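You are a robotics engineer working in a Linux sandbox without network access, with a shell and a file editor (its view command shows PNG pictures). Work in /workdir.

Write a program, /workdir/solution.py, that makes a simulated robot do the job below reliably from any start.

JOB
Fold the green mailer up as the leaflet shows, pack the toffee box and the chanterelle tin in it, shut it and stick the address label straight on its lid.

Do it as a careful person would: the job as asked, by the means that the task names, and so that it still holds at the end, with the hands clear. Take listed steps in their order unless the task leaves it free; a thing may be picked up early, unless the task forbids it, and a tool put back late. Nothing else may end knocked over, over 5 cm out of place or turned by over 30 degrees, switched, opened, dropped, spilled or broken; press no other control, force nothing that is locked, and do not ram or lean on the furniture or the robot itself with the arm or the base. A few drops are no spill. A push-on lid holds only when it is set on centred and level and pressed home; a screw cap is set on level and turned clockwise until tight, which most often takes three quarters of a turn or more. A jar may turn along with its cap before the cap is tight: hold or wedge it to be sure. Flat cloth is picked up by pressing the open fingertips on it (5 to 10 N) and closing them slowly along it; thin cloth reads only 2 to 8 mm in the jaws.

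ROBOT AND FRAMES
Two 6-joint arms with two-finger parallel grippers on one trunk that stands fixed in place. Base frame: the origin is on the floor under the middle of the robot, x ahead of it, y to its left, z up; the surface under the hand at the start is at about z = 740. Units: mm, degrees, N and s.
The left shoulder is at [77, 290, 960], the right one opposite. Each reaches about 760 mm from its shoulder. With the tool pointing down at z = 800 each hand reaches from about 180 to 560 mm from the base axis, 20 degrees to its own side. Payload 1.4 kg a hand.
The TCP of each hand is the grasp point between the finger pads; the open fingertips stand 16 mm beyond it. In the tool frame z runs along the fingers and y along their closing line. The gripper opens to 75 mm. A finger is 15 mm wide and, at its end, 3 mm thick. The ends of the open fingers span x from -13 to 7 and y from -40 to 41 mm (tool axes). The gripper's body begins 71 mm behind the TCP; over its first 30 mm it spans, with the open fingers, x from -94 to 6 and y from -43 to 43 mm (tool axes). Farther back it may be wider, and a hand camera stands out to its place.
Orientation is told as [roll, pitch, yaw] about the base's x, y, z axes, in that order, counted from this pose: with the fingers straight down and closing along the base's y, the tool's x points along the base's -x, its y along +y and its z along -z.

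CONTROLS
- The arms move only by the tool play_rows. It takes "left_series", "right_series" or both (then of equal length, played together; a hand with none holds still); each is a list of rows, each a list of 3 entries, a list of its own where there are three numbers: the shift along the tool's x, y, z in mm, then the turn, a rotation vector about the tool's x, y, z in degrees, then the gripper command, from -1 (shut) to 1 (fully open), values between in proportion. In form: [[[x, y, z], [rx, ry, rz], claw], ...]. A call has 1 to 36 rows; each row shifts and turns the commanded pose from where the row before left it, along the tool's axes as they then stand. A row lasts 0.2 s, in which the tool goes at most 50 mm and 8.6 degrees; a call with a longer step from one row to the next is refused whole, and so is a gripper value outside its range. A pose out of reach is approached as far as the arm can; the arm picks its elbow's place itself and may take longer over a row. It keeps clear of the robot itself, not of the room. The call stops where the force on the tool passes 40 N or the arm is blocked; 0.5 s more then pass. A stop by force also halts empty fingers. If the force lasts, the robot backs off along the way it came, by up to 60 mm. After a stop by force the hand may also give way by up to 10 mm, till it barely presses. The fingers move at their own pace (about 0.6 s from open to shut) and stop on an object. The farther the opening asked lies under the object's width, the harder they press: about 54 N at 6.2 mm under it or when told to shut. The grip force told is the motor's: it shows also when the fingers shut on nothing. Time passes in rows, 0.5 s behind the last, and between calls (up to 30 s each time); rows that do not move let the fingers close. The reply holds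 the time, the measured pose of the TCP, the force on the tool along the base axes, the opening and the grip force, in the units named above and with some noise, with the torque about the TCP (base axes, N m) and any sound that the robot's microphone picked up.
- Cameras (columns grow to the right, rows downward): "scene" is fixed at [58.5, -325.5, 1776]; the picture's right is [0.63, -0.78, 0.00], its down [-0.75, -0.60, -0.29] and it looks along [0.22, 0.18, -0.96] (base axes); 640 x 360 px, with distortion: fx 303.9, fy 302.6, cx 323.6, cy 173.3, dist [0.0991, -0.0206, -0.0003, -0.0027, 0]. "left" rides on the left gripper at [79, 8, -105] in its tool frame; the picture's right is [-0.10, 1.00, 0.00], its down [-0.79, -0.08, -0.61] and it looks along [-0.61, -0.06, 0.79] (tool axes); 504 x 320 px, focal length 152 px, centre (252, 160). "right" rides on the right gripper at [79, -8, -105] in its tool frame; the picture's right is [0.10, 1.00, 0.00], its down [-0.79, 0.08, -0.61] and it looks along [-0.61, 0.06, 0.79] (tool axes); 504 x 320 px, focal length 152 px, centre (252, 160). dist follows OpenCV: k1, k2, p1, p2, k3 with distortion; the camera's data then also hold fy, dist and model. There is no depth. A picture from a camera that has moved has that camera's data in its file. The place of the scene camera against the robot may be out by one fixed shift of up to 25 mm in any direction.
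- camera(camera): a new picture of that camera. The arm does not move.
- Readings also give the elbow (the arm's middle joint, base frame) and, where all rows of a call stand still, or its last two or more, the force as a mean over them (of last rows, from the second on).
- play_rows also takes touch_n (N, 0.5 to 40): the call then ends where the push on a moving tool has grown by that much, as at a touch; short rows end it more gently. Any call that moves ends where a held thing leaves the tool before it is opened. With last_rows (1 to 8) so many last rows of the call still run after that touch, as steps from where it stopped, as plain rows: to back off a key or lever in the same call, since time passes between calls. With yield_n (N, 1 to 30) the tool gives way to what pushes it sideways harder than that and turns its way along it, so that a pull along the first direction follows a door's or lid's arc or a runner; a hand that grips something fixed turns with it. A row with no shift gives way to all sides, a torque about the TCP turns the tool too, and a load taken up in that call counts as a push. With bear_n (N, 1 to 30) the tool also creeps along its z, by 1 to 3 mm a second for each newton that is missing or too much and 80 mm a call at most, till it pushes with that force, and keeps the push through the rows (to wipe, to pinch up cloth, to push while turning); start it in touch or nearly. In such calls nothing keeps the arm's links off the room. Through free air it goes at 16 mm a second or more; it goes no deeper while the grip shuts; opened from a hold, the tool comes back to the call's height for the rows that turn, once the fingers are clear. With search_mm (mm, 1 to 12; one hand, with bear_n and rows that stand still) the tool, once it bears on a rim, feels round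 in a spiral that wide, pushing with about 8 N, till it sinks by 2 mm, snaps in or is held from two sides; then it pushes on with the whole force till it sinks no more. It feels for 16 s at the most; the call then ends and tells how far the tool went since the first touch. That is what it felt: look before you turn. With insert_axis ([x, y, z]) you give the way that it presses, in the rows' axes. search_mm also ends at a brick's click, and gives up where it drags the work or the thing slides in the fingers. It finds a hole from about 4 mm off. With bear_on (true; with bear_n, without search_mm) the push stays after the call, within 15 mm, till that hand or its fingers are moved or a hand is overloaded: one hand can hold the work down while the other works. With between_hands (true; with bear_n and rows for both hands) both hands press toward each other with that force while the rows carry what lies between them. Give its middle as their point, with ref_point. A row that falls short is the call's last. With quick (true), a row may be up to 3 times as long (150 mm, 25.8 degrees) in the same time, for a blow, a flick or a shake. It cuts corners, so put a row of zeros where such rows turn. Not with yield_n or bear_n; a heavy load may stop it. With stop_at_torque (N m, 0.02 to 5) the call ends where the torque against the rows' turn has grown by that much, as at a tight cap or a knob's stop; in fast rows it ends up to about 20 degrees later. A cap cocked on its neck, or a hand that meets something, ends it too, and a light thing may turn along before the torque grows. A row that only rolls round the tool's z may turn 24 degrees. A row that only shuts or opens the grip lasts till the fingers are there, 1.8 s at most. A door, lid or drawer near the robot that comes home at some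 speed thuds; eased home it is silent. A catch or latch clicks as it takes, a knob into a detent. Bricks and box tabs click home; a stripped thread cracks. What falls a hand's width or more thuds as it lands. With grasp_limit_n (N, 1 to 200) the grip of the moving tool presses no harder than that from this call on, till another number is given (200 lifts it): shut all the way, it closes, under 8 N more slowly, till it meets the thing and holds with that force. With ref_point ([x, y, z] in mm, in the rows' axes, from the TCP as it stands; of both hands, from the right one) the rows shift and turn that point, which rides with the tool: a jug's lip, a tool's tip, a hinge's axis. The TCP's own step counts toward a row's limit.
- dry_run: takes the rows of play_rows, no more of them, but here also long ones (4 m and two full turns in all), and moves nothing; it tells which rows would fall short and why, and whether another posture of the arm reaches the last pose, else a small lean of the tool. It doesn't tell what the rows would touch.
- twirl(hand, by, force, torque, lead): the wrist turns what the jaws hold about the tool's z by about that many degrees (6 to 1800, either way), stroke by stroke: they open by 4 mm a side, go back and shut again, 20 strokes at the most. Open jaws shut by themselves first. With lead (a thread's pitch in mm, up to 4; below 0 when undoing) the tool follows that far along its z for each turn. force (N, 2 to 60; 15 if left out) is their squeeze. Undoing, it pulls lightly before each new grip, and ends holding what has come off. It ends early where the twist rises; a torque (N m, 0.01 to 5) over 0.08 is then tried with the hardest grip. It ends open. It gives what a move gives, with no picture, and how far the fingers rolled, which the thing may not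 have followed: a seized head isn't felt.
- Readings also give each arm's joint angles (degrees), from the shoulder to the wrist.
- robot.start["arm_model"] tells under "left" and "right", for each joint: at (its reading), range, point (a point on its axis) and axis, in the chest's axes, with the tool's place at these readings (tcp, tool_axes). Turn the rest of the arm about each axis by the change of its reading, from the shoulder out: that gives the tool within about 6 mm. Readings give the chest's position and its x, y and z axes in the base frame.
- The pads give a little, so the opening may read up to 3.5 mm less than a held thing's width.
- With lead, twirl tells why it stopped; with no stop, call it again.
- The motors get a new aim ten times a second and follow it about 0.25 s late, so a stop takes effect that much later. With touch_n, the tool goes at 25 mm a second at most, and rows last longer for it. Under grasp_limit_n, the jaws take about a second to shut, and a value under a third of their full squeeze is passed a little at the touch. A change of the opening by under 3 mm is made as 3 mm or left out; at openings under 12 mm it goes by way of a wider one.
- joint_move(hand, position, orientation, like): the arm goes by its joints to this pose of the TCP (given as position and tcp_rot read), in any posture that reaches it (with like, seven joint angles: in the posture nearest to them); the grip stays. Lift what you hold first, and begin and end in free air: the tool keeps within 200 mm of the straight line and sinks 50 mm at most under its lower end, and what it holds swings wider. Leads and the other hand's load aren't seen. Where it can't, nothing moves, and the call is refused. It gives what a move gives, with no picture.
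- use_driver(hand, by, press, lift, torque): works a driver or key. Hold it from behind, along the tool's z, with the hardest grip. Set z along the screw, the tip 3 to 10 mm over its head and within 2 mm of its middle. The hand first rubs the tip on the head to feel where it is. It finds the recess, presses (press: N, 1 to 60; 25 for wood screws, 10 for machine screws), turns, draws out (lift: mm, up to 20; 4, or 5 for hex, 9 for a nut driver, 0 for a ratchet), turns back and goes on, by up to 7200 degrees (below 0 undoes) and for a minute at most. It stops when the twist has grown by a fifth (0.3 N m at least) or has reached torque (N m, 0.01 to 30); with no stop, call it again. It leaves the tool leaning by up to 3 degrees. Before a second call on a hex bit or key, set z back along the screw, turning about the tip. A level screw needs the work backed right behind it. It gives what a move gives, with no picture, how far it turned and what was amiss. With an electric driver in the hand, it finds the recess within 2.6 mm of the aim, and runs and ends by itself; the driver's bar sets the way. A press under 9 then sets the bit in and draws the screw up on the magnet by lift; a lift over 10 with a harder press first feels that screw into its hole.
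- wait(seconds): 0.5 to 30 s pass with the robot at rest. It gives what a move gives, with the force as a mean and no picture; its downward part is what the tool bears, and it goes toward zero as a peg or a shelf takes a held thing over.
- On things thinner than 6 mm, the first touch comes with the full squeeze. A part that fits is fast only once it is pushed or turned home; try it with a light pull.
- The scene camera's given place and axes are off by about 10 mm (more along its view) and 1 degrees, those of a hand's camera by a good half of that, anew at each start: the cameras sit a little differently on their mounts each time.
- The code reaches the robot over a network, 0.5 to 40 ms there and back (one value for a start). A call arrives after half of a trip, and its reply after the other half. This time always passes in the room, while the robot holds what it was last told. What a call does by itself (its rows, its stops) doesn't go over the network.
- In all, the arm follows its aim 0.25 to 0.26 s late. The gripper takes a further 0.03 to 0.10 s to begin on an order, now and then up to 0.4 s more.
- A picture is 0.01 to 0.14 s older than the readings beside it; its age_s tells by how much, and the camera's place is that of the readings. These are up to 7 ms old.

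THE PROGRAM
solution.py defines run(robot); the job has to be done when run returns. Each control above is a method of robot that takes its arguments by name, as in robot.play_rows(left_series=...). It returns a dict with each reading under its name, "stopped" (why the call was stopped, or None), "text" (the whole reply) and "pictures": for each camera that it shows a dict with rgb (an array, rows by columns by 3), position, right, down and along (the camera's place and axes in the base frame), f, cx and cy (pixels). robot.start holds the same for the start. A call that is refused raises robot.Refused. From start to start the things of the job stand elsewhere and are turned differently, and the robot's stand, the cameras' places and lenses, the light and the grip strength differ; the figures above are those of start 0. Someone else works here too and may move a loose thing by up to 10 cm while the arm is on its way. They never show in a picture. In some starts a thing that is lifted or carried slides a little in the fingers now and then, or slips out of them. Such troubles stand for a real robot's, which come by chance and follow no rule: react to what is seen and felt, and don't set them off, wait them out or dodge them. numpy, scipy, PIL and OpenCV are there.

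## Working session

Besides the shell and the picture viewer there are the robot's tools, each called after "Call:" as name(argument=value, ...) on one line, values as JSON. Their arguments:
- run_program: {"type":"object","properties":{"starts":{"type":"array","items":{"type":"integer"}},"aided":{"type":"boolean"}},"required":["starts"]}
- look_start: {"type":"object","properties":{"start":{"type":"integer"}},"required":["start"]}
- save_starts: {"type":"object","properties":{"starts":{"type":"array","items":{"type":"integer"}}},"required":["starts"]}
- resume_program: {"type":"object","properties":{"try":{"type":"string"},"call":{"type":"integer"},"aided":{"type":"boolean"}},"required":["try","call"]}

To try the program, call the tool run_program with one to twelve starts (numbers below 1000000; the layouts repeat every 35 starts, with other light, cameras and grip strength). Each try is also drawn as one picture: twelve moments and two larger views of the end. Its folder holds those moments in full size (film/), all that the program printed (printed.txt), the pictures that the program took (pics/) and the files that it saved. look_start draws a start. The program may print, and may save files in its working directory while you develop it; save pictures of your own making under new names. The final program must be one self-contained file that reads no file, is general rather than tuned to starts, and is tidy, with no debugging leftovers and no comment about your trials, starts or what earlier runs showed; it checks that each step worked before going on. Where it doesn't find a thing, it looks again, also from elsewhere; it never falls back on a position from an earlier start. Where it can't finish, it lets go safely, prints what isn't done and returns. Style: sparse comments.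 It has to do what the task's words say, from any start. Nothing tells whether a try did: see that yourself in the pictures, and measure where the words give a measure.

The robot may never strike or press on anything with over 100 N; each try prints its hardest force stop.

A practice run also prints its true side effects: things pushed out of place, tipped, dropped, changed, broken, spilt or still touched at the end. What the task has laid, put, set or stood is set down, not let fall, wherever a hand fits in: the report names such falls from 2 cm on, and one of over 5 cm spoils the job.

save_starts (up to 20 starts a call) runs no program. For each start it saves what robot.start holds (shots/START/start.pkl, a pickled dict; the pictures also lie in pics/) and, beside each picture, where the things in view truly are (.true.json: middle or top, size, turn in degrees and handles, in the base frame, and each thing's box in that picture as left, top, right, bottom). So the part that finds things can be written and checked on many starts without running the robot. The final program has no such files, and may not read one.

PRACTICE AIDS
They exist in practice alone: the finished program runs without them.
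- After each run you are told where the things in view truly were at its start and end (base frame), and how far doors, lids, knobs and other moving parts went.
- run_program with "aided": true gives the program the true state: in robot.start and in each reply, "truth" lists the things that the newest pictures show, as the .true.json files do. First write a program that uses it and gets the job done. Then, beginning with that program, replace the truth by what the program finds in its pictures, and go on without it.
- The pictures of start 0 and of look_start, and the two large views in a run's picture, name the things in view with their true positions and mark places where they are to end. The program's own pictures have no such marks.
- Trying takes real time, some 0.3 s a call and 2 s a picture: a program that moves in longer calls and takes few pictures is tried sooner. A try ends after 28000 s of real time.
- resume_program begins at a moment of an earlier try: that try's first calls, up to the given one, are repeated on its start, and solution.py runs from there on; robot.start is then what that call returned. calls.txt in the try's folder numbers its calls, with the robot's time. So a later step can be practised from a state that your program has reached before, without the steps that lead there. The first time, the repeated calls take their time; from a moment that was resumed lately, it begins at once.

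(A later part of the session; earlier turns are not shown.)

Call:
run_program(starts=[105,106,126], aided=true)

```text
start 105: the program ran to its end; ended at 127 s after 73 calls; force stops 0; side effects: parcel label is still touched; picture: runs/107_start105/film.png
truly, at the start (base frame, mm): green mailer middle [315.0, -50.0, 741.0], turned -88.0 degrees; toffee box middle [475.0, 174.0, 749.0], turned -153.0 degrees; green mailer inside top [319.0, -50.0, 743.0], turned -88.0 degrees; chanterelle tin middle [362.0, 327.0, 749.0], turned 1.0 degrees; address label middle [268.0, -418.0, 815.0], turned -113.0 degrees; green mailer left wall top middle [309.0, 108.0, 741.0], turned to 0.0 degrees (shut 90.0, open 0.0); green mailer left inner wall middle [308.0, 141.0, 741.0], turned to 0.0 degrees (shut 90.0, open 0.0); green mailer left outer wall middle [310.0, 74.0, 741.0], turned to -0.0 degrees (shut 90.0, open 0.0); green mailer right outer wall middle [319.0, -174.0, 741.0], turned to -0.0 degrees (shut 90.0, open 0.0); green mailer right back ear middle [404.0, -162.0, 741.0], turned to 0.0 degrees (shut 90.0, open 0.0); green mailer right wall top middle [320.0, -208.0, 741.0], turned to 0.0 degrees (shut 90.0, open 0.0); green mailer right inner wall middle [321.0, -241.0, 741.0], turned to 0.0 degrees (shut 90.0, open 0.0); green mailer left back ear middle [396.0, 68.0, 741.0], turned to 0.0 degrees (shut 90.0, open 0.0); green mailer left front ear middle [225.0, 62.0, 741.0], turned to -0.0 degrees (shut 90.0, open 0.0); green mailer back wall middle [402.0, -47.0, 741.0], turned to -0.0 degrees (shut 90.0, open 0.0); green mailer right front ear middle [233.0, -168.0, 741.0], turned to -0.0 degrees (shut 90.0, open 0.0)
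truly, at the end (base frame, mm): green mailer middle [234.0, -44.0, 750.0], turned -114.0 degrees; toffee box middle [475.0, 174.0, 749.0], turned -153.0 degrees; green mailer inside top [238.0, -46.0, 751.0], turned -114.0 degrees; chanterelle tin middle [362.0, 327.0, 749.0], turned 1.0 degrees; address label middle [326.0, -140.0, 797.0], turned -101.0 degrees; green mailer back wall middle [314.0, -79.0, 753.0], turned to 0.0 degrees (shut 90.0, open 0.0); green mailer right back ear middle [267.0, -183.0, 757.0], turned to 0.0 degrees (shut 90.0, open 0.0); green mailer lid middle [392.0, -113.0, 757.0], turned to 0.0 degrees (shut 90.0, open 0.0); green mailer right lid wing middle [351.0, -209.0, 760.0], turned to 0.0 degrees (shut 90.0, open 0.0); green mailer right outer wall middle [185.0, -158.0, 754.0], turned to 0.0 degrees (shut 90.0, open 0.0); green mailer right wall top middle [171.0, -189.0, 755.0], turned to 0.0 degrees (shut 90.0, open 0.0); green mailer left inner wall middle [311.0, 131.0, 744.0], turned to 0.0 degrees (shut 90.0, open 0.0); green mailer left wall top middle [298.0, 101.0, 745.0], turned to -0.0 degrees (shut 90.0, open 0.0); green mailer tuck flap middle [467.0, -146.0, 761.0], turned to -0.0 degrees (shut 90.0, open 0.0); green mailer left back ear middle [359.0, 27.0, 750.0], turned to 0.1 degrees (shut 90.0, open 0.0); green mailer left lid wing middle [435.0, -17.0, 754.0], turned to 0.0 degrees (shut 90.0, open 0.0)
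truly, parts that move: green mailer left wall top turns from 90 (shut) to 0 (open) degrees: 0 at the start, 0 to 0 on the way, -0 at the end; green mailer left inner wall turns from 90 (shut) to 0 (open) degrees: 0 at the start, 0 to 0 on the way, 0 at the end; green mailer left outer wall turns from 90 (shut) to 0 (open) degrees: -0 at the start, -0 to -0 on the way, -0 at the end; green mailer right outer wall turns from 90 (shut) to 0 (open) degrees: -0 at the start, -0 to -0 on the way, 0 at the end; green mailer right back ear turns from 90 (shut) to 0 (open) degrees: 0 at the start, 0 to 0 on the way, 0 at the end; green mailer right wall top turns from 90 (shut) to 0 (open) degrees: 0 at the start, 0 to 0 on the way, 0 at the end; green mailer right inner wall turns from 90 (shut) to 0 (open) degrees: 0 at the start, 0 to 0 on the way, 0 at the end; green mailer left back ear turns from 90 (shut) to 0 (open) degrees: 0 at the start, 0 to 0.1 on the way, 0.1 at the end

start 106: the program ran to its end; ended at 102 s after 60 calls; force stops 0; side effects: none; picture: runs/107_start106/film.png
truly, at the start (base frame, mm): green mailer middle [400.0, 17.0, 741.0], turned 14.0 degrees; toffee box middle [461.0, 317.0, 749.0], turned -91.0 degrees; green mailer inside top [399.0, 21.0, 743.0], turned 14.0 degrees; chanterelle tin middle [305.0, 362.0, 749.0], turned -100.0 degrees; address label middle [240.0, -363.0, 815.0], turned -107.0 degrees; green mailer tuck flap middle [339.0, 264.0, 741.0], turned to -0.0 degrees (shut 90.0, open 0.0); green mailer lid middle [359.0, 185.0, 741.0], turned to -0.0 degrees (shut 90.0, open 0.0); green mailer left lid wing middle [257.0, 160.0, 741.0], turned to 0.0 degrees (shut 90.0, open 0.0); green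 mailer right lid wing middle [460.0, 211.0, 741.0], turned to 0.0 degrees (shut 90.0, open 0.0); green mailer back wall middle [379.0, 102.0, 741.0], turned to -0.0 degrees (shut 90.0, open 0.0); green mailer left front ear middle [309.0, -93.0, 741.0], turned to -0.0 degrees (shut 90.0, open 0.0); green mailer left wall top middle [247.0, -20.0, 741.0], turned to 0.0 degrees (shut 90.0, open 0.0); green mailer left outer wall middle [280.0, -12.0, 741.0], turned to -0.0 degrees (shut 90.0, open 0.0); green mailer left inner wall middle [215.0, -28.0, 741.0], turned to 0.0 degrees (shut 90.0, open 0.0); green mailer left back ear middle [268.0, 73.0, 741.0], turned to 0.0 degrees (shut 90.0, open 0.0); green mailer right back ear middle [491.0, 128.0, 741.0], turned to 0.0 degrees (shut 90.0, open 0.0)
truly, at the end (base frame, mm): green mailer middle [400.0, 17.0, 741.0], turned 14.0 degrees; toffee box middle [461.0, 317.0, 749.0], turned -91.0 degrees; green mailer inside top [399.0, 21.0, 743.0], turned 14.0 degrees; chanterelle tin middle [305.0, 362.0, 749.0], turned -100.0 degrees; address label middle [252.0, -375.0, 815.0], turned -98.0 degrees; label feeder middle [278.0, -378.0, 777.0], turned -98.0 degrees; green mailer lid middle [359.0, 185.0, 741.0], turned to -0.0 degrees (shut 90.0, open 0.0); green mailer left lid wing middle [257.0, 160.0, 741.0], turned to 0.0 degrees (shut 90.0, open 0.0); green mailer tuck flap middle [339.0, 264.0, 741.0], turned to -0.0 degrees (shut 90.0, open 0.0); green mailer back wall middle [379.0, 102.0, 741.0], turned to -0.0 degrees (shut 90.0, open 0.0); green mailer left back ear middle [268.0, 73.0, 741.0], turned to 0.0 degrees (shut 90.0, open 0.0); green mailer right lid wing middle [460.0, 211.0, 741.0], turned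 to 0.0 degrees (shut 90.0, open 0.0); flower wreath middle [360.0, -573.0, 818.0], turned -90.0 degrees; green mailer right back ear middle [491.0, 128.0, 741.0], turned to 0.0 degrees (shut 90.0, open 0.0); green mailer left outer wall middle [280.0, -12.0, 741.0], turned to -0.0 degrees (shut 90.0, open 0.0); green mailer left wall top middle [247.0, -20.0, 741.0], turned to 0.0 degrees (shut 90.0, open 0.0)
truly, parts that move: green mailer tuck flap turns from 90 (shut) to 0 (open) degrees: -0 at the start, -0 to -0 on the way, -0 at the end; green mailer lid turns from 90 (shut) to 0 (open) degrees: -0 at the start, -0 to -0 on the way, -0 at the end; green mailer left lid wing turns from 90 (shut) to 0 (open) degrees: 0 at the start, 0 to 0 on the way, 0 at the end; green mailer right lid wing turns from 90 (shut) to 0 (open) degrees: 0 at the start, 0 to 0 on the way, 0 at the end; green mailer back wall turns from 90 (shut) to 0 (open) degrees: -0 at the start, -0 to -0 on the way, -0 at the end; green mailer left front ear turns from 90 (shut) to 0 (open) degrees: -0 at the start, -0 to -0 on the way, -0 at the end; green mailer left wall top turns from 90 (shut) to 0 (open) degrees: 0 at the start, 0 to 0 on the way, 0 at the end; green mailer left outer wall turns from 90 (shut) to 0 (open) degrees: -0 at the start, -0 to -0 on the way, -0 at the end
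the right hand was stopped

start 126: the program ran to its end; ended at 117 s after 61 calls; force stops 0; side effects: none; picture: runs/107_start126/film.png
truly, at the start (base frame, mm): green mailer middle [396.0, 48.0, 741.0], turned 93.0 degrees; toffee box middle [487.0, 345.0, 749.0], turned 156.0 degrees; green mailer inside top [392.0, 48.0, 743.0], turned 93.0 degrees; chanterelle tin middle [318.0, 368.0, 749.0], turned 52.0 degrees; address label middle [234.0, -234.0, 815.0], turned -96.0 degrees; green mailer left lid wing middle [228.0, -66.0, 741.0], turned to 0.0 degrees (shut 90.0, open 0.0); green mailer left back ear middle [316.0, -71.0, 741.0], turned to 0.0 degrees (shut 90.0, open 0.0); green mailer right inner wall middle [385.0, 239.0, 741.0], turned to 0.0 degrees (shut 90.0, open 0.0); green mailer back wall middle [308.0, 43.0, 741.0], turned to -0.0 degrees (shut 90.0, open 0.0); green mailer lid middle [223.0, 39.0, 741.0], turned to -0.0 degrees (shut 90.0, open 0.0); green mailer left outer wall middle [402.0, -76.0, 741.0], turned to -0.0 degrees (shut 90.0, open 0.0); label feeder middle [260.0, -237.0, 777.0], turned -96.0 degrees; green mailer right wall top middle [387.0, 206.0, 741.0], turned to 0.0 degrees (shut 90.0, open 0.0); green mailer left wall top middle [404.0, -110.0, 741.0], turned to 0.0 degrees (shut 90.0, open 0.0); green mailer left inner wall middle [406.0, -143.0, 741.0], turned to 0.0 degrees (shut 90.0, open 0.0); green mailer tuck flap middle [142.0, 34.0, 741.0], turned to -0.0 degrees (shut 90.0, open 0.0)
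truly, at the end (base frame, mm): green mailer middle [396.0, 48.0, 741.0], turned 93.0 degrees; toffee box middle [487.0, 345.0, 749.0], turned 156.0 degrees; green mailer inside top [392.0, 48.0, 743.0], turned 93.0 degrees; chanterelle tin middle [318.0, 368.0, 749.0], turned 52.0 degrees; address label middle [247.0, -236.0, 815.0], turned -94.0 degrees; label feeder middle [273.0, -238.0, 777.0], turned -94.0 degrees; green mailer right back ear middle [304.0, 158.0, 741.0], turned to 0.0 degrees (shut 90.0, open 0.0); green mailer right outer wall middle [389.0, 172.0, 741.0], turned to -0.0 degrees (shut 90.0, open 0.0); green mailer right wall top middle [387.0, 206.0, 741.0], turned to 0.0 degrees (shut 90.0, open 0.0); green mailer right inner wall middle [385.0, 239.0, 741.0], turned to 0.0 degrees (shut 90.0, open 0.0); green mailer right lid wing middle [217.0, 143.0, 741.0], turned to 0.0 degrees (shut 90.0, open 0.0); green mailer back wall middle [308.0, 43.0, 741.0], turned to -0.0 degrees (shut 90.0, open 0.0); green mailer right front ear middle [475.0, 167.0, 741.0], turned to -0.0 degrees (shut 90.0, open 0.0); flower wreath middle [360.0, -473.0, 818.0], turned -90.0 degrees; green mailer lid middle [223.0, 39.0, 741.0], turned to -0.0 degrees (shut 90.0, open 0.0); green mailer left lid wing middle [228.0, -66.0, 741.0], turned to 0.0 degrees (shut 90.0, open 0.0)
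truly, parts that move: green mailer left lid wing turns from 90 (shut) to 0 (open) degrees: 0 at the start, 0 to 0 on the way, 0 at the end; green mailer left back ear turns from 90 (shut) to 0 (open) degrees: 0 at the start, 0 to 0 on the way, 0 at the end; green mailer right inner wall turns from 90 (shut) to 0 (open) degrees: 0 at the start, 0 to 0 on the way, 0 at the end; green mailer back wall turns from 90 (shut) to 0 (open) degrees: -0 at the start, -0 to -0 on the way, -0 at the end; green mailer lid turns from 90 (shut) to 0 (open) degrees: -0 at the start, -0 to -0 on the way, -0 at the end; green mailer left outer wall turns from 90 (shut) to 0 (open) degrees: -0 at the start, -0 to -0 on the way, -0 at the end; green mailer right wall top turns from 90 (shut) to 0 (open) degrees: 0 at the start, 0 to 0 on the way, 0 at the end; green mailer left wall top turns from 90 (shut) to 0 (open) degrees: 0 at the start, 0 to 0 on the way, 0 at the end
the right hand was stopped
```

```bash
cd /workdir; for s in 105 106 126; do grep -v " off " runs/107_start$s/log.txt | sed 's/np.float64//; s/\.0\b//g; s/^ *feeder.*label/   label/' | cut -c1-130; done
```

```text
start feeder ([292, -429, 777], -113) label [268, -418, 815] -113 [814, 816] tip [ 326. -171.  886.] 75
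 [29] label True [ 263. -417.  -23.] err [-5.  1.] -0.4 (15, 90, (-3.9682835992780685))
 [42] label True [ 269. -423.  -18.] err [-5.  2.] -0 (15, 90, (-1.1089425754690048))
 [44] label True [ 268. -423.  -18.] err [-6.  2.] 0.2 (15, 90, (-2.319467982786257))
 [56] label True [ 275. -430.  -13.] err [-5.  2.] -0.3 (15, -90, (6.206734329246881))
 [58] label True [ 276. -432.  -14.] err [-4.  0.] -0.9 (15, -90, (7.216832797968134))
  whiteness 0.16
taken feeder ([306, -438, 777], -103) label [286, -438, 912] -104 [856, 967] tip [ 279. -431.  944.] 0.2
dz 6
hover feeder ([306, -438, 777], -103) label [417, -104, 836] -75 [783, 890] tip [ 402. -102.  867.] 0.2
   label [416, -105, 814] -76 [761, 868] tip [ 401. -101.  845.] 0.2
   label [416, -105, 803] -76 [750, 857] tip [ 400. -102.  834.] 0.2
   label [429, -101, 789] -76 [743, 834] tip [ 401. -102.  812.] 0.2
   label [424, -103, 781] -76 [743, 820] tip [ 389. -104.  798.] 0.2
   label [418, -105, 773] -76 [743, 804] tip [ 379. -107.  782.] 0.2
   label [413, -106, 766] -76 [743, 789] tip [ 372. -109.  767.] 0.2
end feeder ([306, -438, 777], -103) label [326, -140, 797] -101 [757, 837] tip [ 307. -125.  818.] 16.3
start feeder ([265, -371, 777], -107) label [240, -363, 815] -107 [814, 816] tip [ 325. -165.  889.] 74.9
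 [29] label True [ 239. -358.  -15.] err [-1.  5.] 1.9 (15, 90, (-21.490736286945435))
 [41] label True [ 245. -362.  -11.] err [-1.  7.] 2.1 (15, 90, (-21.5901557907124))
 [43] label True [ 245. -362.  -11.] err [-1.  7.] 2.3 (15, 90, (-21.581857998143278))
 [55] label True [ 252. -367.   -6.] err [-0.  8.] 1.9 (15, 90, (-18.506178712128133))
 [59] label True [ 250. -371.   -7.] err [-2.  4.] 1.3 (15, 90, (-20.425935840497743))
  > 60 ["right hand out of reach, approached as far as the arm can: row 28 (row 28: the arm would meet the robot's body; short by 
start feeder ([260, -237, 777], -96) label [234, -234, 815] -96 [814, 816] tip [ 314. -177.  886.] 75
 [29] label True [ 216. -232.   -6.] err [-18.   2.] 0.3 (15, -90, (-30.389469669588266))
 [42] label True [ 223. -238.    0.] err [-19.   3.] 0.5 (15, -90, (-21.039942054992878))
 [45] label True [ 223. -242.    0.] err [-19.  -1.] 0.1 (15, -90, (-21.546294178904077))
 [55] label True [ 229. -238.   -4.] err [-18.  -2.] 0.1 (15, -90, (-17.79069589437745))
 [60] label True [ 229. -236.   -3.] err [-18.   0.] 0.8 (15, -90, (-17.634171932977807))
  > 61 ["right hand out of reach, approached as far as the arm can: row 20 (row 20: the arm would meet the robot's body; short by 
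```

```bash
cd /workdir; wc -l src/*.py; cat src/f_job.py
```

```text
  393 src/a_base.py
  407 src/b_vision.py
  296 src/c_moves.py
  133 src/d_plan.py
  295 src/e_bench.py
  536 src/f_job.py
 2060 total
# ----------------------------------------------------------------- the job

ATTEMPTS = 5
HAND = {LEFT: "left", RIGHT: "right"}
ONE_PLY, TWO_PLY, WING_PLY = (0.8, 6), (5, 14), 2.6
SPOTS = lifted(grid(np.arange(180, 620, 15), np.arange(60, 780, 15)), TABLE)
LOOKOUTS = lifted(grid((280, 420, 560), (140, 290, 440, 590)), TABLE)


def expect(condition, trouble):
    if not condition:
        raise Setback(trouble)


class Job(Bench):
    crease_depth = 162

    def steps(self):
        return [("find the mailer, the goods and the label", self.survey),
                ("make room for folding", self.make_room),
                ("raise the front wall", self.raise_front),
                ("raise the back wall", self.raise_back),
                ("fold the right ears in", lambda: self.fold_ears(RIGHT)),
                ("fold the left ears in", lambda: self.fold_ears(LEFT)),
                ("fold the left side wall", lambda: self.fold_side(LEFT)),
                ("fold the right side wall", lambda: self.fold_side(RIGHT)),
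                *((f"pack the {name}", lambda name=name: self.pack(name)) for name in GOODS),
                ("fold the lid's flaps", self.fold_flaps),
                ("shut the lid", self.shut),
                ("stick the label on", self.stick_label),
                ("rub the label down", self.rub_label)]

    def attempt(self, step):
        for again in range(ATTEMPTS):
            try:
                if again and self.site:
                    self.withdraw()
                    self.locate()
                step()
                return True
            except Setback as trouble:
                print(f"Setback: {trouble}.")
        return False

    def survey(self):
        views = self.tour(SURVEY)
        mailer = calibrate(self.hands.arms, views, find_card(views, {}))
        expect(mailer, "the flat mailer was not found")
        label = find_label(views[1:8:2]) or find_label(views[1::2])
        expect(label, "the label was not found")
        self.mailer, self.label, self.site = mailer, label, Site(self.arms, label, table_edges(views), mailer)
        self.places, place = {}, None
        for name, stage in STAGES.items():
            self.places[name] = place = self.site.choose(stage, place)
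        self.places["nudging"] = self.site.choose(NUDGING, self.places["front wall"])
        for name in GOODS:
            self.goods[name] = find_good(views, name) or self.seek(name, LOOKOUTS.mean(0))

    # The goods

    def seek(self, name, around):
        """Looks for one of the goods with the left hand's camera, if need be all over that side of the table."""
        found = find_good([View(self.hands, self.arms[LEFT])], name)
        for spot in [around - 40 * X, *LOOKOUTS[np.argsort(norm(LOOKOUTS - around))]]:
            if not found:
                self.fly(LEFT, self.above(spot, 170))
                found = find_good([View(self.hands, self.arms[LEFT])], name)
        expect(found, f"the {name} is not to be seen")
        return found

    def see_good(self, name):
        """Finds one of the goods anew; False if it did not lie where it was expected."""
        expected = self.goods[name].origin
        self.goods[name] = self.seek(name, expected)
        return norm(self.goods[name].origin - expected) < 20

    def above(self, point, height, down=0):
        return self.arms[LEFT].eased(BASE.put([pose((*point[:2], height), force=(0, 0, -down))]))[0]

    def grasp(self, name, spot=None):
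        """The frame and tilt to take one of the goods by, here or at another spot; None if it is out of reach."""
        arm, box, options = self.arms[LEFT], Frame.on_table(*self.places["packing"]), []
        around = np.vstack([good_points(*good) for good in self.goods.items() if good[0] != name] + [BASE.origin])
        lying = self.goods[name] if spot is None else Frame(spot, self.goods[name].R)
        for frame in (lying.sub(deg=deg) for deg in (90, -90)):
            for tilt in range(-10, 41, 5):
                poses = frame.put(pick_up(tilt, OPEN).poses)
                margin = min(arm.margin(poses + box.put(lay_in(tilt, 3, OPEN).poses)),
                             self.site.room(gripper_points(poses)), *(clearance(p, around) for p in poses))
                options.append((min(margin, 12) - abs(tilt - 15) / 20, frame, tilt))
        score, *best = max(options, key=lambda option: option[0])
        return best if score > 3 else None

    def parking(self, name, points):
        """How bad the best spot is that one of the goods can be slid to, clear of these points; and that spot."""
        here, spots, busy = self.goods[name].origin, SPOTS[:, :2], cKDTree(points[:, :2])
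        others = [good_points(*good) for good in self.goods.items() if good[0] != name]
        in_way = cKDTree(np.vstack(others + [card_points(self.mailer, self.folds)])[:, :2])
        ways = here[:2] + (spots - here[:2]) * np.linspace(0, 1, 12)[:, None, None]
        passing = in_way.query(ways)[0]
        reach = norm(spots - self.arms[LEFT].base[:2])
        lack = [100 - busy.query(spots)[0], 5 * (60 - self.site.inland(spots)), 90 - passing[-1],
                (min(60, passing[0, 0]) - passing.min(0)) / 2, reach - 420, 250 - reach]
        cost = 10 * np.maximum(lack, 0).sum(0) + norm(spots - here[:2])
        best = next((i for i in np.argsort(cost)[:40] if self.grasp(name, SPOTS[i])), cost.argmin())
        return cost[best], SPOTS[best]

    def feel_top(self, point, height):
        """Sets the fingertip straight down on something of about this height; gives the height it met."""
        arm = self.arms[LEFT]
        self.hands.go(arm, [self.above(point, height + 15)])
        for _ in range(3):
            top = self.above(point, height)
            self.hands.go(arm, [shifted(top, -Z * (4 + 4 * arm.give(top, -Z)))], 8)
            height = arm.now.p[2] - TABLE
            if arm.now.p[2] > arm.goal.p[2] + 3:
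                break
        return height

    def slide(self, name, spot):
        arm, height = self.arms[LEFT], GOODS[name][2]
        self.make_way(RIGHT, gripper_points([self.above(p, height) for p in (self.goods[name].origin, spot)]))
        self.fly(LEFT, self.above(self.goods[name].origin, 95))
        if self.see_good(name):
            way = np.linspace(self.goods[name].origin, spot, 8)
            heights = np.linspace(self.feel_top(way[0], height), height, 8)
            self.hands.go(arm, [self.above(p, z, 12) for p, z in zip(way, heights)], 12)
            self.hands.go(arm, [self.above(spot, height, 5), self.above(spot, height), self.above(spot, height + 10),
                                self.above(spot, 110)])
            self.goods[name] = Frame(spot, self.goods[name].R)
            self.see_good(name)

    def arrange(self, points, wanted=None):
        """Slides the goods clear of these points, and the wanted one to where it can be taken."""
        def distance(name, points):
            return cKDTree(points[:, :2]).query(good_points(name, self.goods[name])[:, :2])[0].min()

        for _ in range(6):
            moves = [(*self.parking(name, points), name) for name in self.goods
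                     if distance(name, points) < 28 or name == wanted and not self.grasp(name)]
            if not moves:
                return
            _, spot, name = min(moves, key=lambda move: move[0])
            way = np.linspace(self.goods[name].origin, spot, 20)
            for other in set(self.goods) - {name}:
                if distance(other, way) < min(50, distance(other, way[:1]) - 5):
                    name, spot = other, self.parking(other, np.vstack([points, way]))[1]
            if norm(spot - self.goods[name].origin) < 20:
                return
            self.slide(name, spot)

    def make_room(self):
        route = self.site.route(self.mailer.place, self.places["nudging"], {})
        points = [placed(card_points(LOCAL, {}), route).reshape(-1, 3)]
        for name in list(STAGES)[:6]:
            cloud = self.site.cloud(stage_moves(STAGES[name]), STAGES[name].folds)
            points.append(placed(cloud[cloud[:, 2] < 35], self.places[name][None])[0])
        self.arrange(thinned(np.vstack(points)))

    def take_good(self, name):
        """Grips one of the goods and lifts it; gives the hand's tilt."""
        arm, width = self.arms[LEFT], GOODS[name][1]
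        for _ in range(4):
            if not self.grasp(name):
                self.arrange(card_points(self.mailer, self.folds), name)
            expect(self.grasp(name), f"the {name} is out of reach")
            frame, tilt = self.grasp(name)
            hover = frame.put(pick_up(tilt, OPEN).hover)
            self.make_way(RIGHT, gripper_points(hover))
            self.fly(LEFT, hover[0])
            if self.see_good(name) and self.grasp(name) and abs(wrap(self.grasp(name)[0].heading - frame.heading)) < 25:
                break
        else:
            raise Setback(f"the {name} does not stay in place")
        frame, pick = self.grasp(name)[0], pick_up(tilt, OPEN)
        self.play(pick, pick.hover, pick.enter, frame=frame)
        self.hands.grip(arm, 0, grasp_limit_n=20)
        self.hands.wait(1)
        expect(abs(arm.gap - width + 1.5) < 5, f"the jaws missed the {name}")
        self.loads[LEFT] = frame.put(pick.leave + pick.work + pick.enter[::-1] + pick.hover)
        self.handled.add(name)
        self.play(pick, pick.leave, frame=frame)
        return tilt

    def in_box(self, name):
        length, width, _ = GOODS[name]
        self.fly(LEFT, self.mailer.put([pose((-5, 0, 100), 0, 15, 90, width + 10)])[0])
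        view = View(self.hands, self.arms[LEFT])
        inside = self.mailer.world(block(np.arange(-48, 49, 4), np.arange(-80, 81, 4), [30]))
        return 16 * view.sample(coloured(view, name), view.pixels(inside), 0).sum() > 0.12 * length * width

    def pack(self, name):
        arm, width = self.arms[LEFT], GOODS[name][1]
        height = 3 + sum(size[2] for other, size in GOODS.items() if other not in self.goods)

        def check_grip():
            if arm.gap < width - 8:
                del self.loads[LEFT]
                raise Setback(f"the {name} slipped out")

        if LEFT in self.holds or not self.stands_well("packing"):
            self.take_to("packing", TWO_PLY)
            self.release(LEFT)
        if not (name in self.handled and self.in_box(name)):
            lay = lay_in(self.take_good(name), height, width + 10)
            check_grip()
            self.approach(lay)
            check_grip()
            self.play(lay, lay.hover, lay.enter)
            check_grip()
            self.play(lay, lay.work)
            del self.loads[LEFT]
            self.hands.grip(arm, width + 10, grasp_limit_n=200)
            self.play(lay, lay.leave)
            expect(self.in_box(name), f"the {name} does not lie in the box")
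        del self.goods[name]

    # The mailer

    def rating(self, stage, place):
        return self.site.rate(stage_moves(stage._replace(carrier=None)), stage.folds, place[None])[0]

    def stands_well(self, stage):
        here, planned = self.mailer.place, self.places[stage]
        return near(here, planned, 25, 8) and self.rating(STAGES[stage], here) > min(31, self.rating(STAGES[stage], planned) - 5)

    def take_to(self, stage, thickness):
        carrier = STAGES[stage].carrier
        self.release(-carrier.side)
        self.hold(carrier, thickness)
        self.folds["front"] = 90
        self.carry(carrier.side, self.places[stage])

    def lift_flap(self, stroke):
        """Feels for the table beside a flap, then nudges it till the fingertip stays on its edge all the way up."""
        arm, offset = self.arms[stroke.side], 0
        for _ in range(4):
            self.approach(stroke)
            self.play(stroke, stroke.hover, stroke.enter, frame=self.mailer.sub(offset * Z))
            offset = np.clip(arm.now.p[2] - TABLE + 0.5, -12, 5)
            self.play(stroke, stroke.work, frame=self.mailer.sub(offset * Z))
            if abs(self.mailer.local(arm.now.p)[0]) > abs(stroke.work[-1].p[0]) - 7:
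                self.hands.wait(3)
                return self.play(stroke, stroke.leave)
            self.play(stroke, stroke.hover)
        raise Setback("the flap does not come up from the table")

    def raise_front(self):
        if self.folds.get("front", 0) > 75:
            return
        if self.folds.get("front", 0) < 15:
            self.drag(self.places["nudging"])
            self.hold(FRONT_HOLD)
            self.lift_flap(FRONT_NUDGE)
            self.folds["front"] = 8
        if not near(self.places["nudging"], self.places["front wall"], 8, 3):
            self.release(LEFT)
            self.drag(self.places["front wall"])
        self.hold(FRONT_HOLD)
        self.worked = ["front"]
        self.perform(FRONT_RAISE, 8)
        self.folds["front"] = WALLS_UP["front"]
        self.release(LEFT)
        self.stand_by(LEFT)
        self.locate()
        expect(self.folds["front"] > 75, "the front wall did not stay up")

    def raise_back(self):
        if not self.stands_well("back wall"):
            self.take_to("back wall", ONE_PLY)
            self.release(LEFT)
        self.worked = ["back", "lid", "left back ear", "right back ear"]
        if self.folds.get("back", 0) < 25:
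            self.hold(TUCK_HOLD)
            self.lift_flap(TUCK_NUDGE)
            self.folds["tuck"] = 8
        self.hold(BACK_HOLD)
        self.approach(BACK_RAISE)
        self.play(BACK_RAISE, BACK_RAISE.poses)
        self.folds = {**WALLS_UP, "front": self.folds["front"]}
        crease = crease_back(self.crease_depth)
        self.drive(crease, 10)
        self.hands.wait(10)
        self.play(crease, crease.leave)
        self.release(RIGHT)
        self.stand_by(RIGHT)
        self.locate()
        self.crease_depth += np.clip(1.5 * (92 - self.folds["back"]), 0, 10) * (self.folds["back"] > 70)
        expect(self.folds["back"] > 86, "the back wall did not stay upright")

    def fold_ears(self, side):
        self.take_to("right ears" if side == RIGHT else "left side", ONE_PLY)
        self.press_ears(side, 60)

    def press_ears(self, side, below):
        """Folds in those ears of one side that stand at less than this angle."""
        for end, name in ((1, f"{HAND[side]} back ear"), (-1, f"{HAND[side]} front ear")):
            for least in below, 60, 60:
                if self.folds[name] < least:
                    self.worked = [name]
                    self.perform(fold_ear(side, end, min(self.folds[name], WALLS_UP[name])), 6, self.arms[-side])
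                    self.folds[name] = EARS_IN[name]
                    self.locate()
            expect(self.folds[name] > 60, f"the {name} did not stay in")

    def roll_side(self, side):
        """Rolls a side wall in and leaves it pinched."""
        arm, holder = self.arms[side], self.arms[-side]
        under, roll = slip_under(side), roll_wall(side)
        if side in self.rolled and self.folds.get(f"{HAND[side]} outer", 0) < 25:  # an ear may be blocking the wall
            self.press_ears(side, 180)
        if self.folds["back"] < 88 and side == LEFT:
            self.perform(level_ear(self.folds["back"]), 2)
            self.folds["back"] = TRAY["back"]
        self.approach(under)
        held, grip, edge = holder.goal, self.mailer.origin - holder.now.p, self.mailer.world((0, -side * HALF_WIDTH, 0))

        def hold(p):
            self.hands.go(holder, [p], 5)
            self.mailer = Frame.on_table(*(holder.now.p + grip)[:2], self.mailer.heading)

        tip = turn(self.mailer.R[:, 0], 5 if side == LEFT else -8)
        hold(Pose(edge + tip @ (held.p - edge), tip @ held.R, 0, 2 * Z))
        self.play(under, under.hover, under.enter)
        hold(held)
        self.hands.heard = ""
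        self.rolled.add(side)
        self.play(roll, roll.enter)
        self.worked = [f"{HAND[side]} outer"]
        if not self.hands.go(arm, self.mailer.put(roll.work), 2):  # the tabs' snap can stop the hands
            self.play(roll, roll.work[-1:])
        self.holds[side] = roll
        self.hands.wait(1)
        for height in 11, 22:
            if arm.gap > TWO_PLY[1]:
                self.hands.go(arm, self.mailer.put([astride(height, 32, 0, 42), astride(height, 0, 0, 42)], side), 3)
                self.hands.wait(1)
        hold(held)
        expect(TWO_PLY[0] < arm.gap < TWO_PLY[1], "the side wall did not roll in")
        self.folds.update({name: TRAY[name] for name in TRAY if name.startswith((HAND[side], "front", "back"))})

    def fold_side(self, side):
        self.take_to(f"{HAND[side]} side", ONE_PLY if side == LEFT else TWO_PLY)
        if f"{HAND[side]} inner" in self.folds:
            self.hold(pinch_side(side), TWO_PLY)
        else:
            self.roll_side(side)
        for gap, push in (9.2, 14), (9.7, 16), (8.7, 18), (9.2, 20):
            if "click" not in self.hands.heard:
                self.seat_tabs(side, gap, push)
        self.release(side)
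        expect("click" in self.hands.heard, "the wall's tabs did not click home")

    def seat_tabs(self, side, gap, push):
        """The jaws, barely pinching, keep the tabs over their slots while the palm presses them in."""
        def go(step, *specs):
            self.hands.go(self.arms[side], self.mailer.put([astride(*spec) for spec in specs], side), step)
            self.hands.wait(1)

        go(4, (20, 14))
        go(4, (20, gap))
        go(1.5, (9, gap, push))
        go(3, (9, 14, push), (20, 14))

    @property
    def lid_angle(self):
        return self.folds["back"] - 90 + self.folds["lid"]

    def crease_wing(self, side):
        """Folds a wing flat onto the lid and keeps hold of both."""
        stroke = fold_wing(side)
        for _ in range(3):
            self.release(side)
            self.approach(stroke)
            self.play(stroke, stroke.hover, stroke.enter)
            self.drive(stroke, 3, self.arms[-side])
            self.holds[side] = stroke
            if self.arms[side].gap > WING_PLY:
                self.folds[f"{HAND[side]} wing"] = 170
                return self.hands.wait(3)
        raise Setback(f"the {HAND[side]} wing did not fold")

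    def fold_flaps(self):
        self.stand_by(LEFT)
        self.locate("lid")
        grab = grab_lid(max(self.lid_angle, -25))
        if self.arms[RIGHT].margin(self.mailer.put(grab.poses)) < 5:
            self.take_to("packing", TWO_PLY)
            self.release(LEFT)
        self.worked = ["tuck", "left wing", "right wing"]
        self.hold(grab, ONE_PLY)
        self.folds["lid"] = LID_WORK
        self.carry(RIGHT, self.places["flaps"])
        if self.folds["tuck"] < 55:
            self.perform(fold_tuck(), 6)
            self.folds["tuck"] = 75
        for side in LEFT, RIGHT:
            self.crease_wing(side)
        self.release(RIGHT)
        self.folds["right wing"] = 100
        self.carry(LEFT, self.places["shutting"])
        self.release(LEFT)
        self.folds.update({"left wing": 100, "lid": -5})
        self.stand_by(LEFT)
        self.locate("lid")
        expect(min(self.folds["left wing"], self.folds["right wing"]) > 70 and self.folds["tuck"] > 50, "a flap did not stay folded")

    def place_box(self, stage):
        """Shoves the box to a better place for this stage, if it stands badly."""
        for _ in range(3):
            here = self.rating(stage, self.mailer.place)
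            if here > 30:
                return
            place = self.site.choose(stage._replace(carrier=None), self.mailer.place)
            if self.rating(stage, place) < here + 8:
                return
            self.release(LEFT)
            self.shove(place)

    def see_lid(self):
        self.locate("lid", "tuck")

    def shut(self):
        self.see_lid()
        self.place_box(STAGES["shutting"])
        press = press_lid()
        if self.lid_angle < 68:
            self.hold(BACKSTOP)
            self.approach(tuck_in(self.lid_angle, 70))
            tuck = tuck_in(self.lid_angle, 70)
            self.play(tuck, tuck.hover, tuck.enter)
            self.drive(tuck, 5)
        else:
            self.approach(press)
            self.play(press, press.hover, press.enter)
        self.play(press, press.work)
        self.release(LEFT)
        self.hands.wait(12)
        self.play(press, press.leave)
        self.folds = dict(SHUT)
        for side in self.arms:
            self.stand_by(side)
        self.see_lid()
        expect(self.lid_angle > 82 and self.folds["tuck"] > 75, "the lid did not stay shut")
        self.folds = dict(SHUT)

    # The label

    def see_label(self):
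        """Finds the label anew with the right hand's camera."""
        found = find_label([View(self.hands, self.arms[RIGHT])])
        for spot in [] if found else BASE.put(SURVEY[1:5], RIGHT):
            self.fly(RIGHT, spot)
            found = find_label([View(self.hands, self.arms[RIGHT])])
            if found:
                break
        expect(found, "the label is not to be seen on its feeder")
        stayed = near(found.place, self.label.place, 15, 8)
        self.label = self.site.label = found
        return stayed

    def peeling(self):
        """The pitch and yaw of the hand that best reach the label, and the room it then has to the robot's platform."""
        def rate(pitch, yaw):
            arm, poses = self.arms[RIGHT], self.label.put(peel(pitch, yaw).poses)
            points = gripper_points(map(arm.commanded, poses))
            margin = min(arm.margin(poses[:-1]), self.site.room(points, feeder=False), 10)
            return margin - abs(pitch - 25) / 10 + yaw / 60, pitch, yaw, platform_room(points).min()
        return max(rate(pitch, yaw) for pitch in range(15, 46, 5) for yaw in (90, -90))[1:]

    def free_tab(self):
        """Eases the feeder away from the robot, a corner at a time, if the hand has no room at the tab."""
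        arm = self.arms[RIGHT]
        for _ in range(6):
            if self.peeling()[2] > 0:
                return
            push = push_feeder(1 if self.label.heading > 0 else -1)
            self.fly(RIGHT, self.label.put(push.hover)[0])
            if self.see_label():
                self.play(push, push.hover, push.enter, frame=self.label)
                for p in push.work:
                    if self.label.local(arm.now.p)[0] < FEEDER_FRONT + 12:
                        self.play(push, [p], frame=self.label)
                self.play(push, push.leave, frame=self.label)
                self.see_label()

    def take_label(self):
        """Peels the label off its feeder while the left hand holds the box; gives the yaw of the grip."""
        arm = self.arms[RIGHT]
        for _ in range(4):
            self.free_tab()
            pitch, yaw, _ = self.peeling()
            self.place_box(labelling(yaw))
            self.hold(BOX_HOLD)
            stroke = peel(pitch, yaw)
            self.fly(RIGHT, self.label.put(stroke.hover)[0])
            if self.see_label() and self.peeling()[2] > -2:
                break
        stroke = peel(min(pitch, self.peeling()[0]), yaw)
        self.play(stroke, stroke.hover, stroke.enter, stroke.work, frame=self.label)
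        self.hands.wait(1)
        self.hands.go(arm, self.label.put(stroke.leave[:2]) + arm.eased(self.label.put(stroke.leave[2:])), 8)
        expect(View(self.hands, arm).whiteness(self.label) < 0.5, "the label stayed on its feeder")
        self.loads[RIGHT] = self.label.sub(-LABEL_PLACE).put(lay_label(yaw).poses)
        return yaw

    def stick_label(self):
        lay = lay_label(self.take_label())
        expect(self.hands.travel({self.arms[RIGHT]: self.mailer.put(lay.hover)}), "the label could not be carried over")
        self.look()
        self.play(lay, lay.hover, lay.enter)
        del self.loads[RIGHT]
        self.play(lay, lay.work)
        self.play(lay, lay.leave)

    def rub_label(self):
        self.stand_by(RIGHT)
        self.locate()
        expect(View(self.hands, self.arms[RIGHT]).whiteness(self.mailer.sub(LABEL_PLACE)) > 0.5, "the label is not on the lid")
        self.release(LEFT)
        self.fly(LEFT, self.mailer.put(wipe(0).hover)[0])
        for stroke in wipe(0), wipe(-24), wipe(24):
            self.play(stroke, stroke.poses)
        self.stand_by(LEFT)
        self.see_lid()
        expect(self.lid_angle > 82, "the lid has come open")


def run(robot):
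    job = Job(robot)
    steps = job.steps()
    while steps and job.attempt(steps[0][1]):
        steps.pop(0)
    if job.site:
        job.attempt(job.withdraw)
    print("Not done: " + "; ".join(what for what, _ in steps) + "." if steps else "Done.")
```

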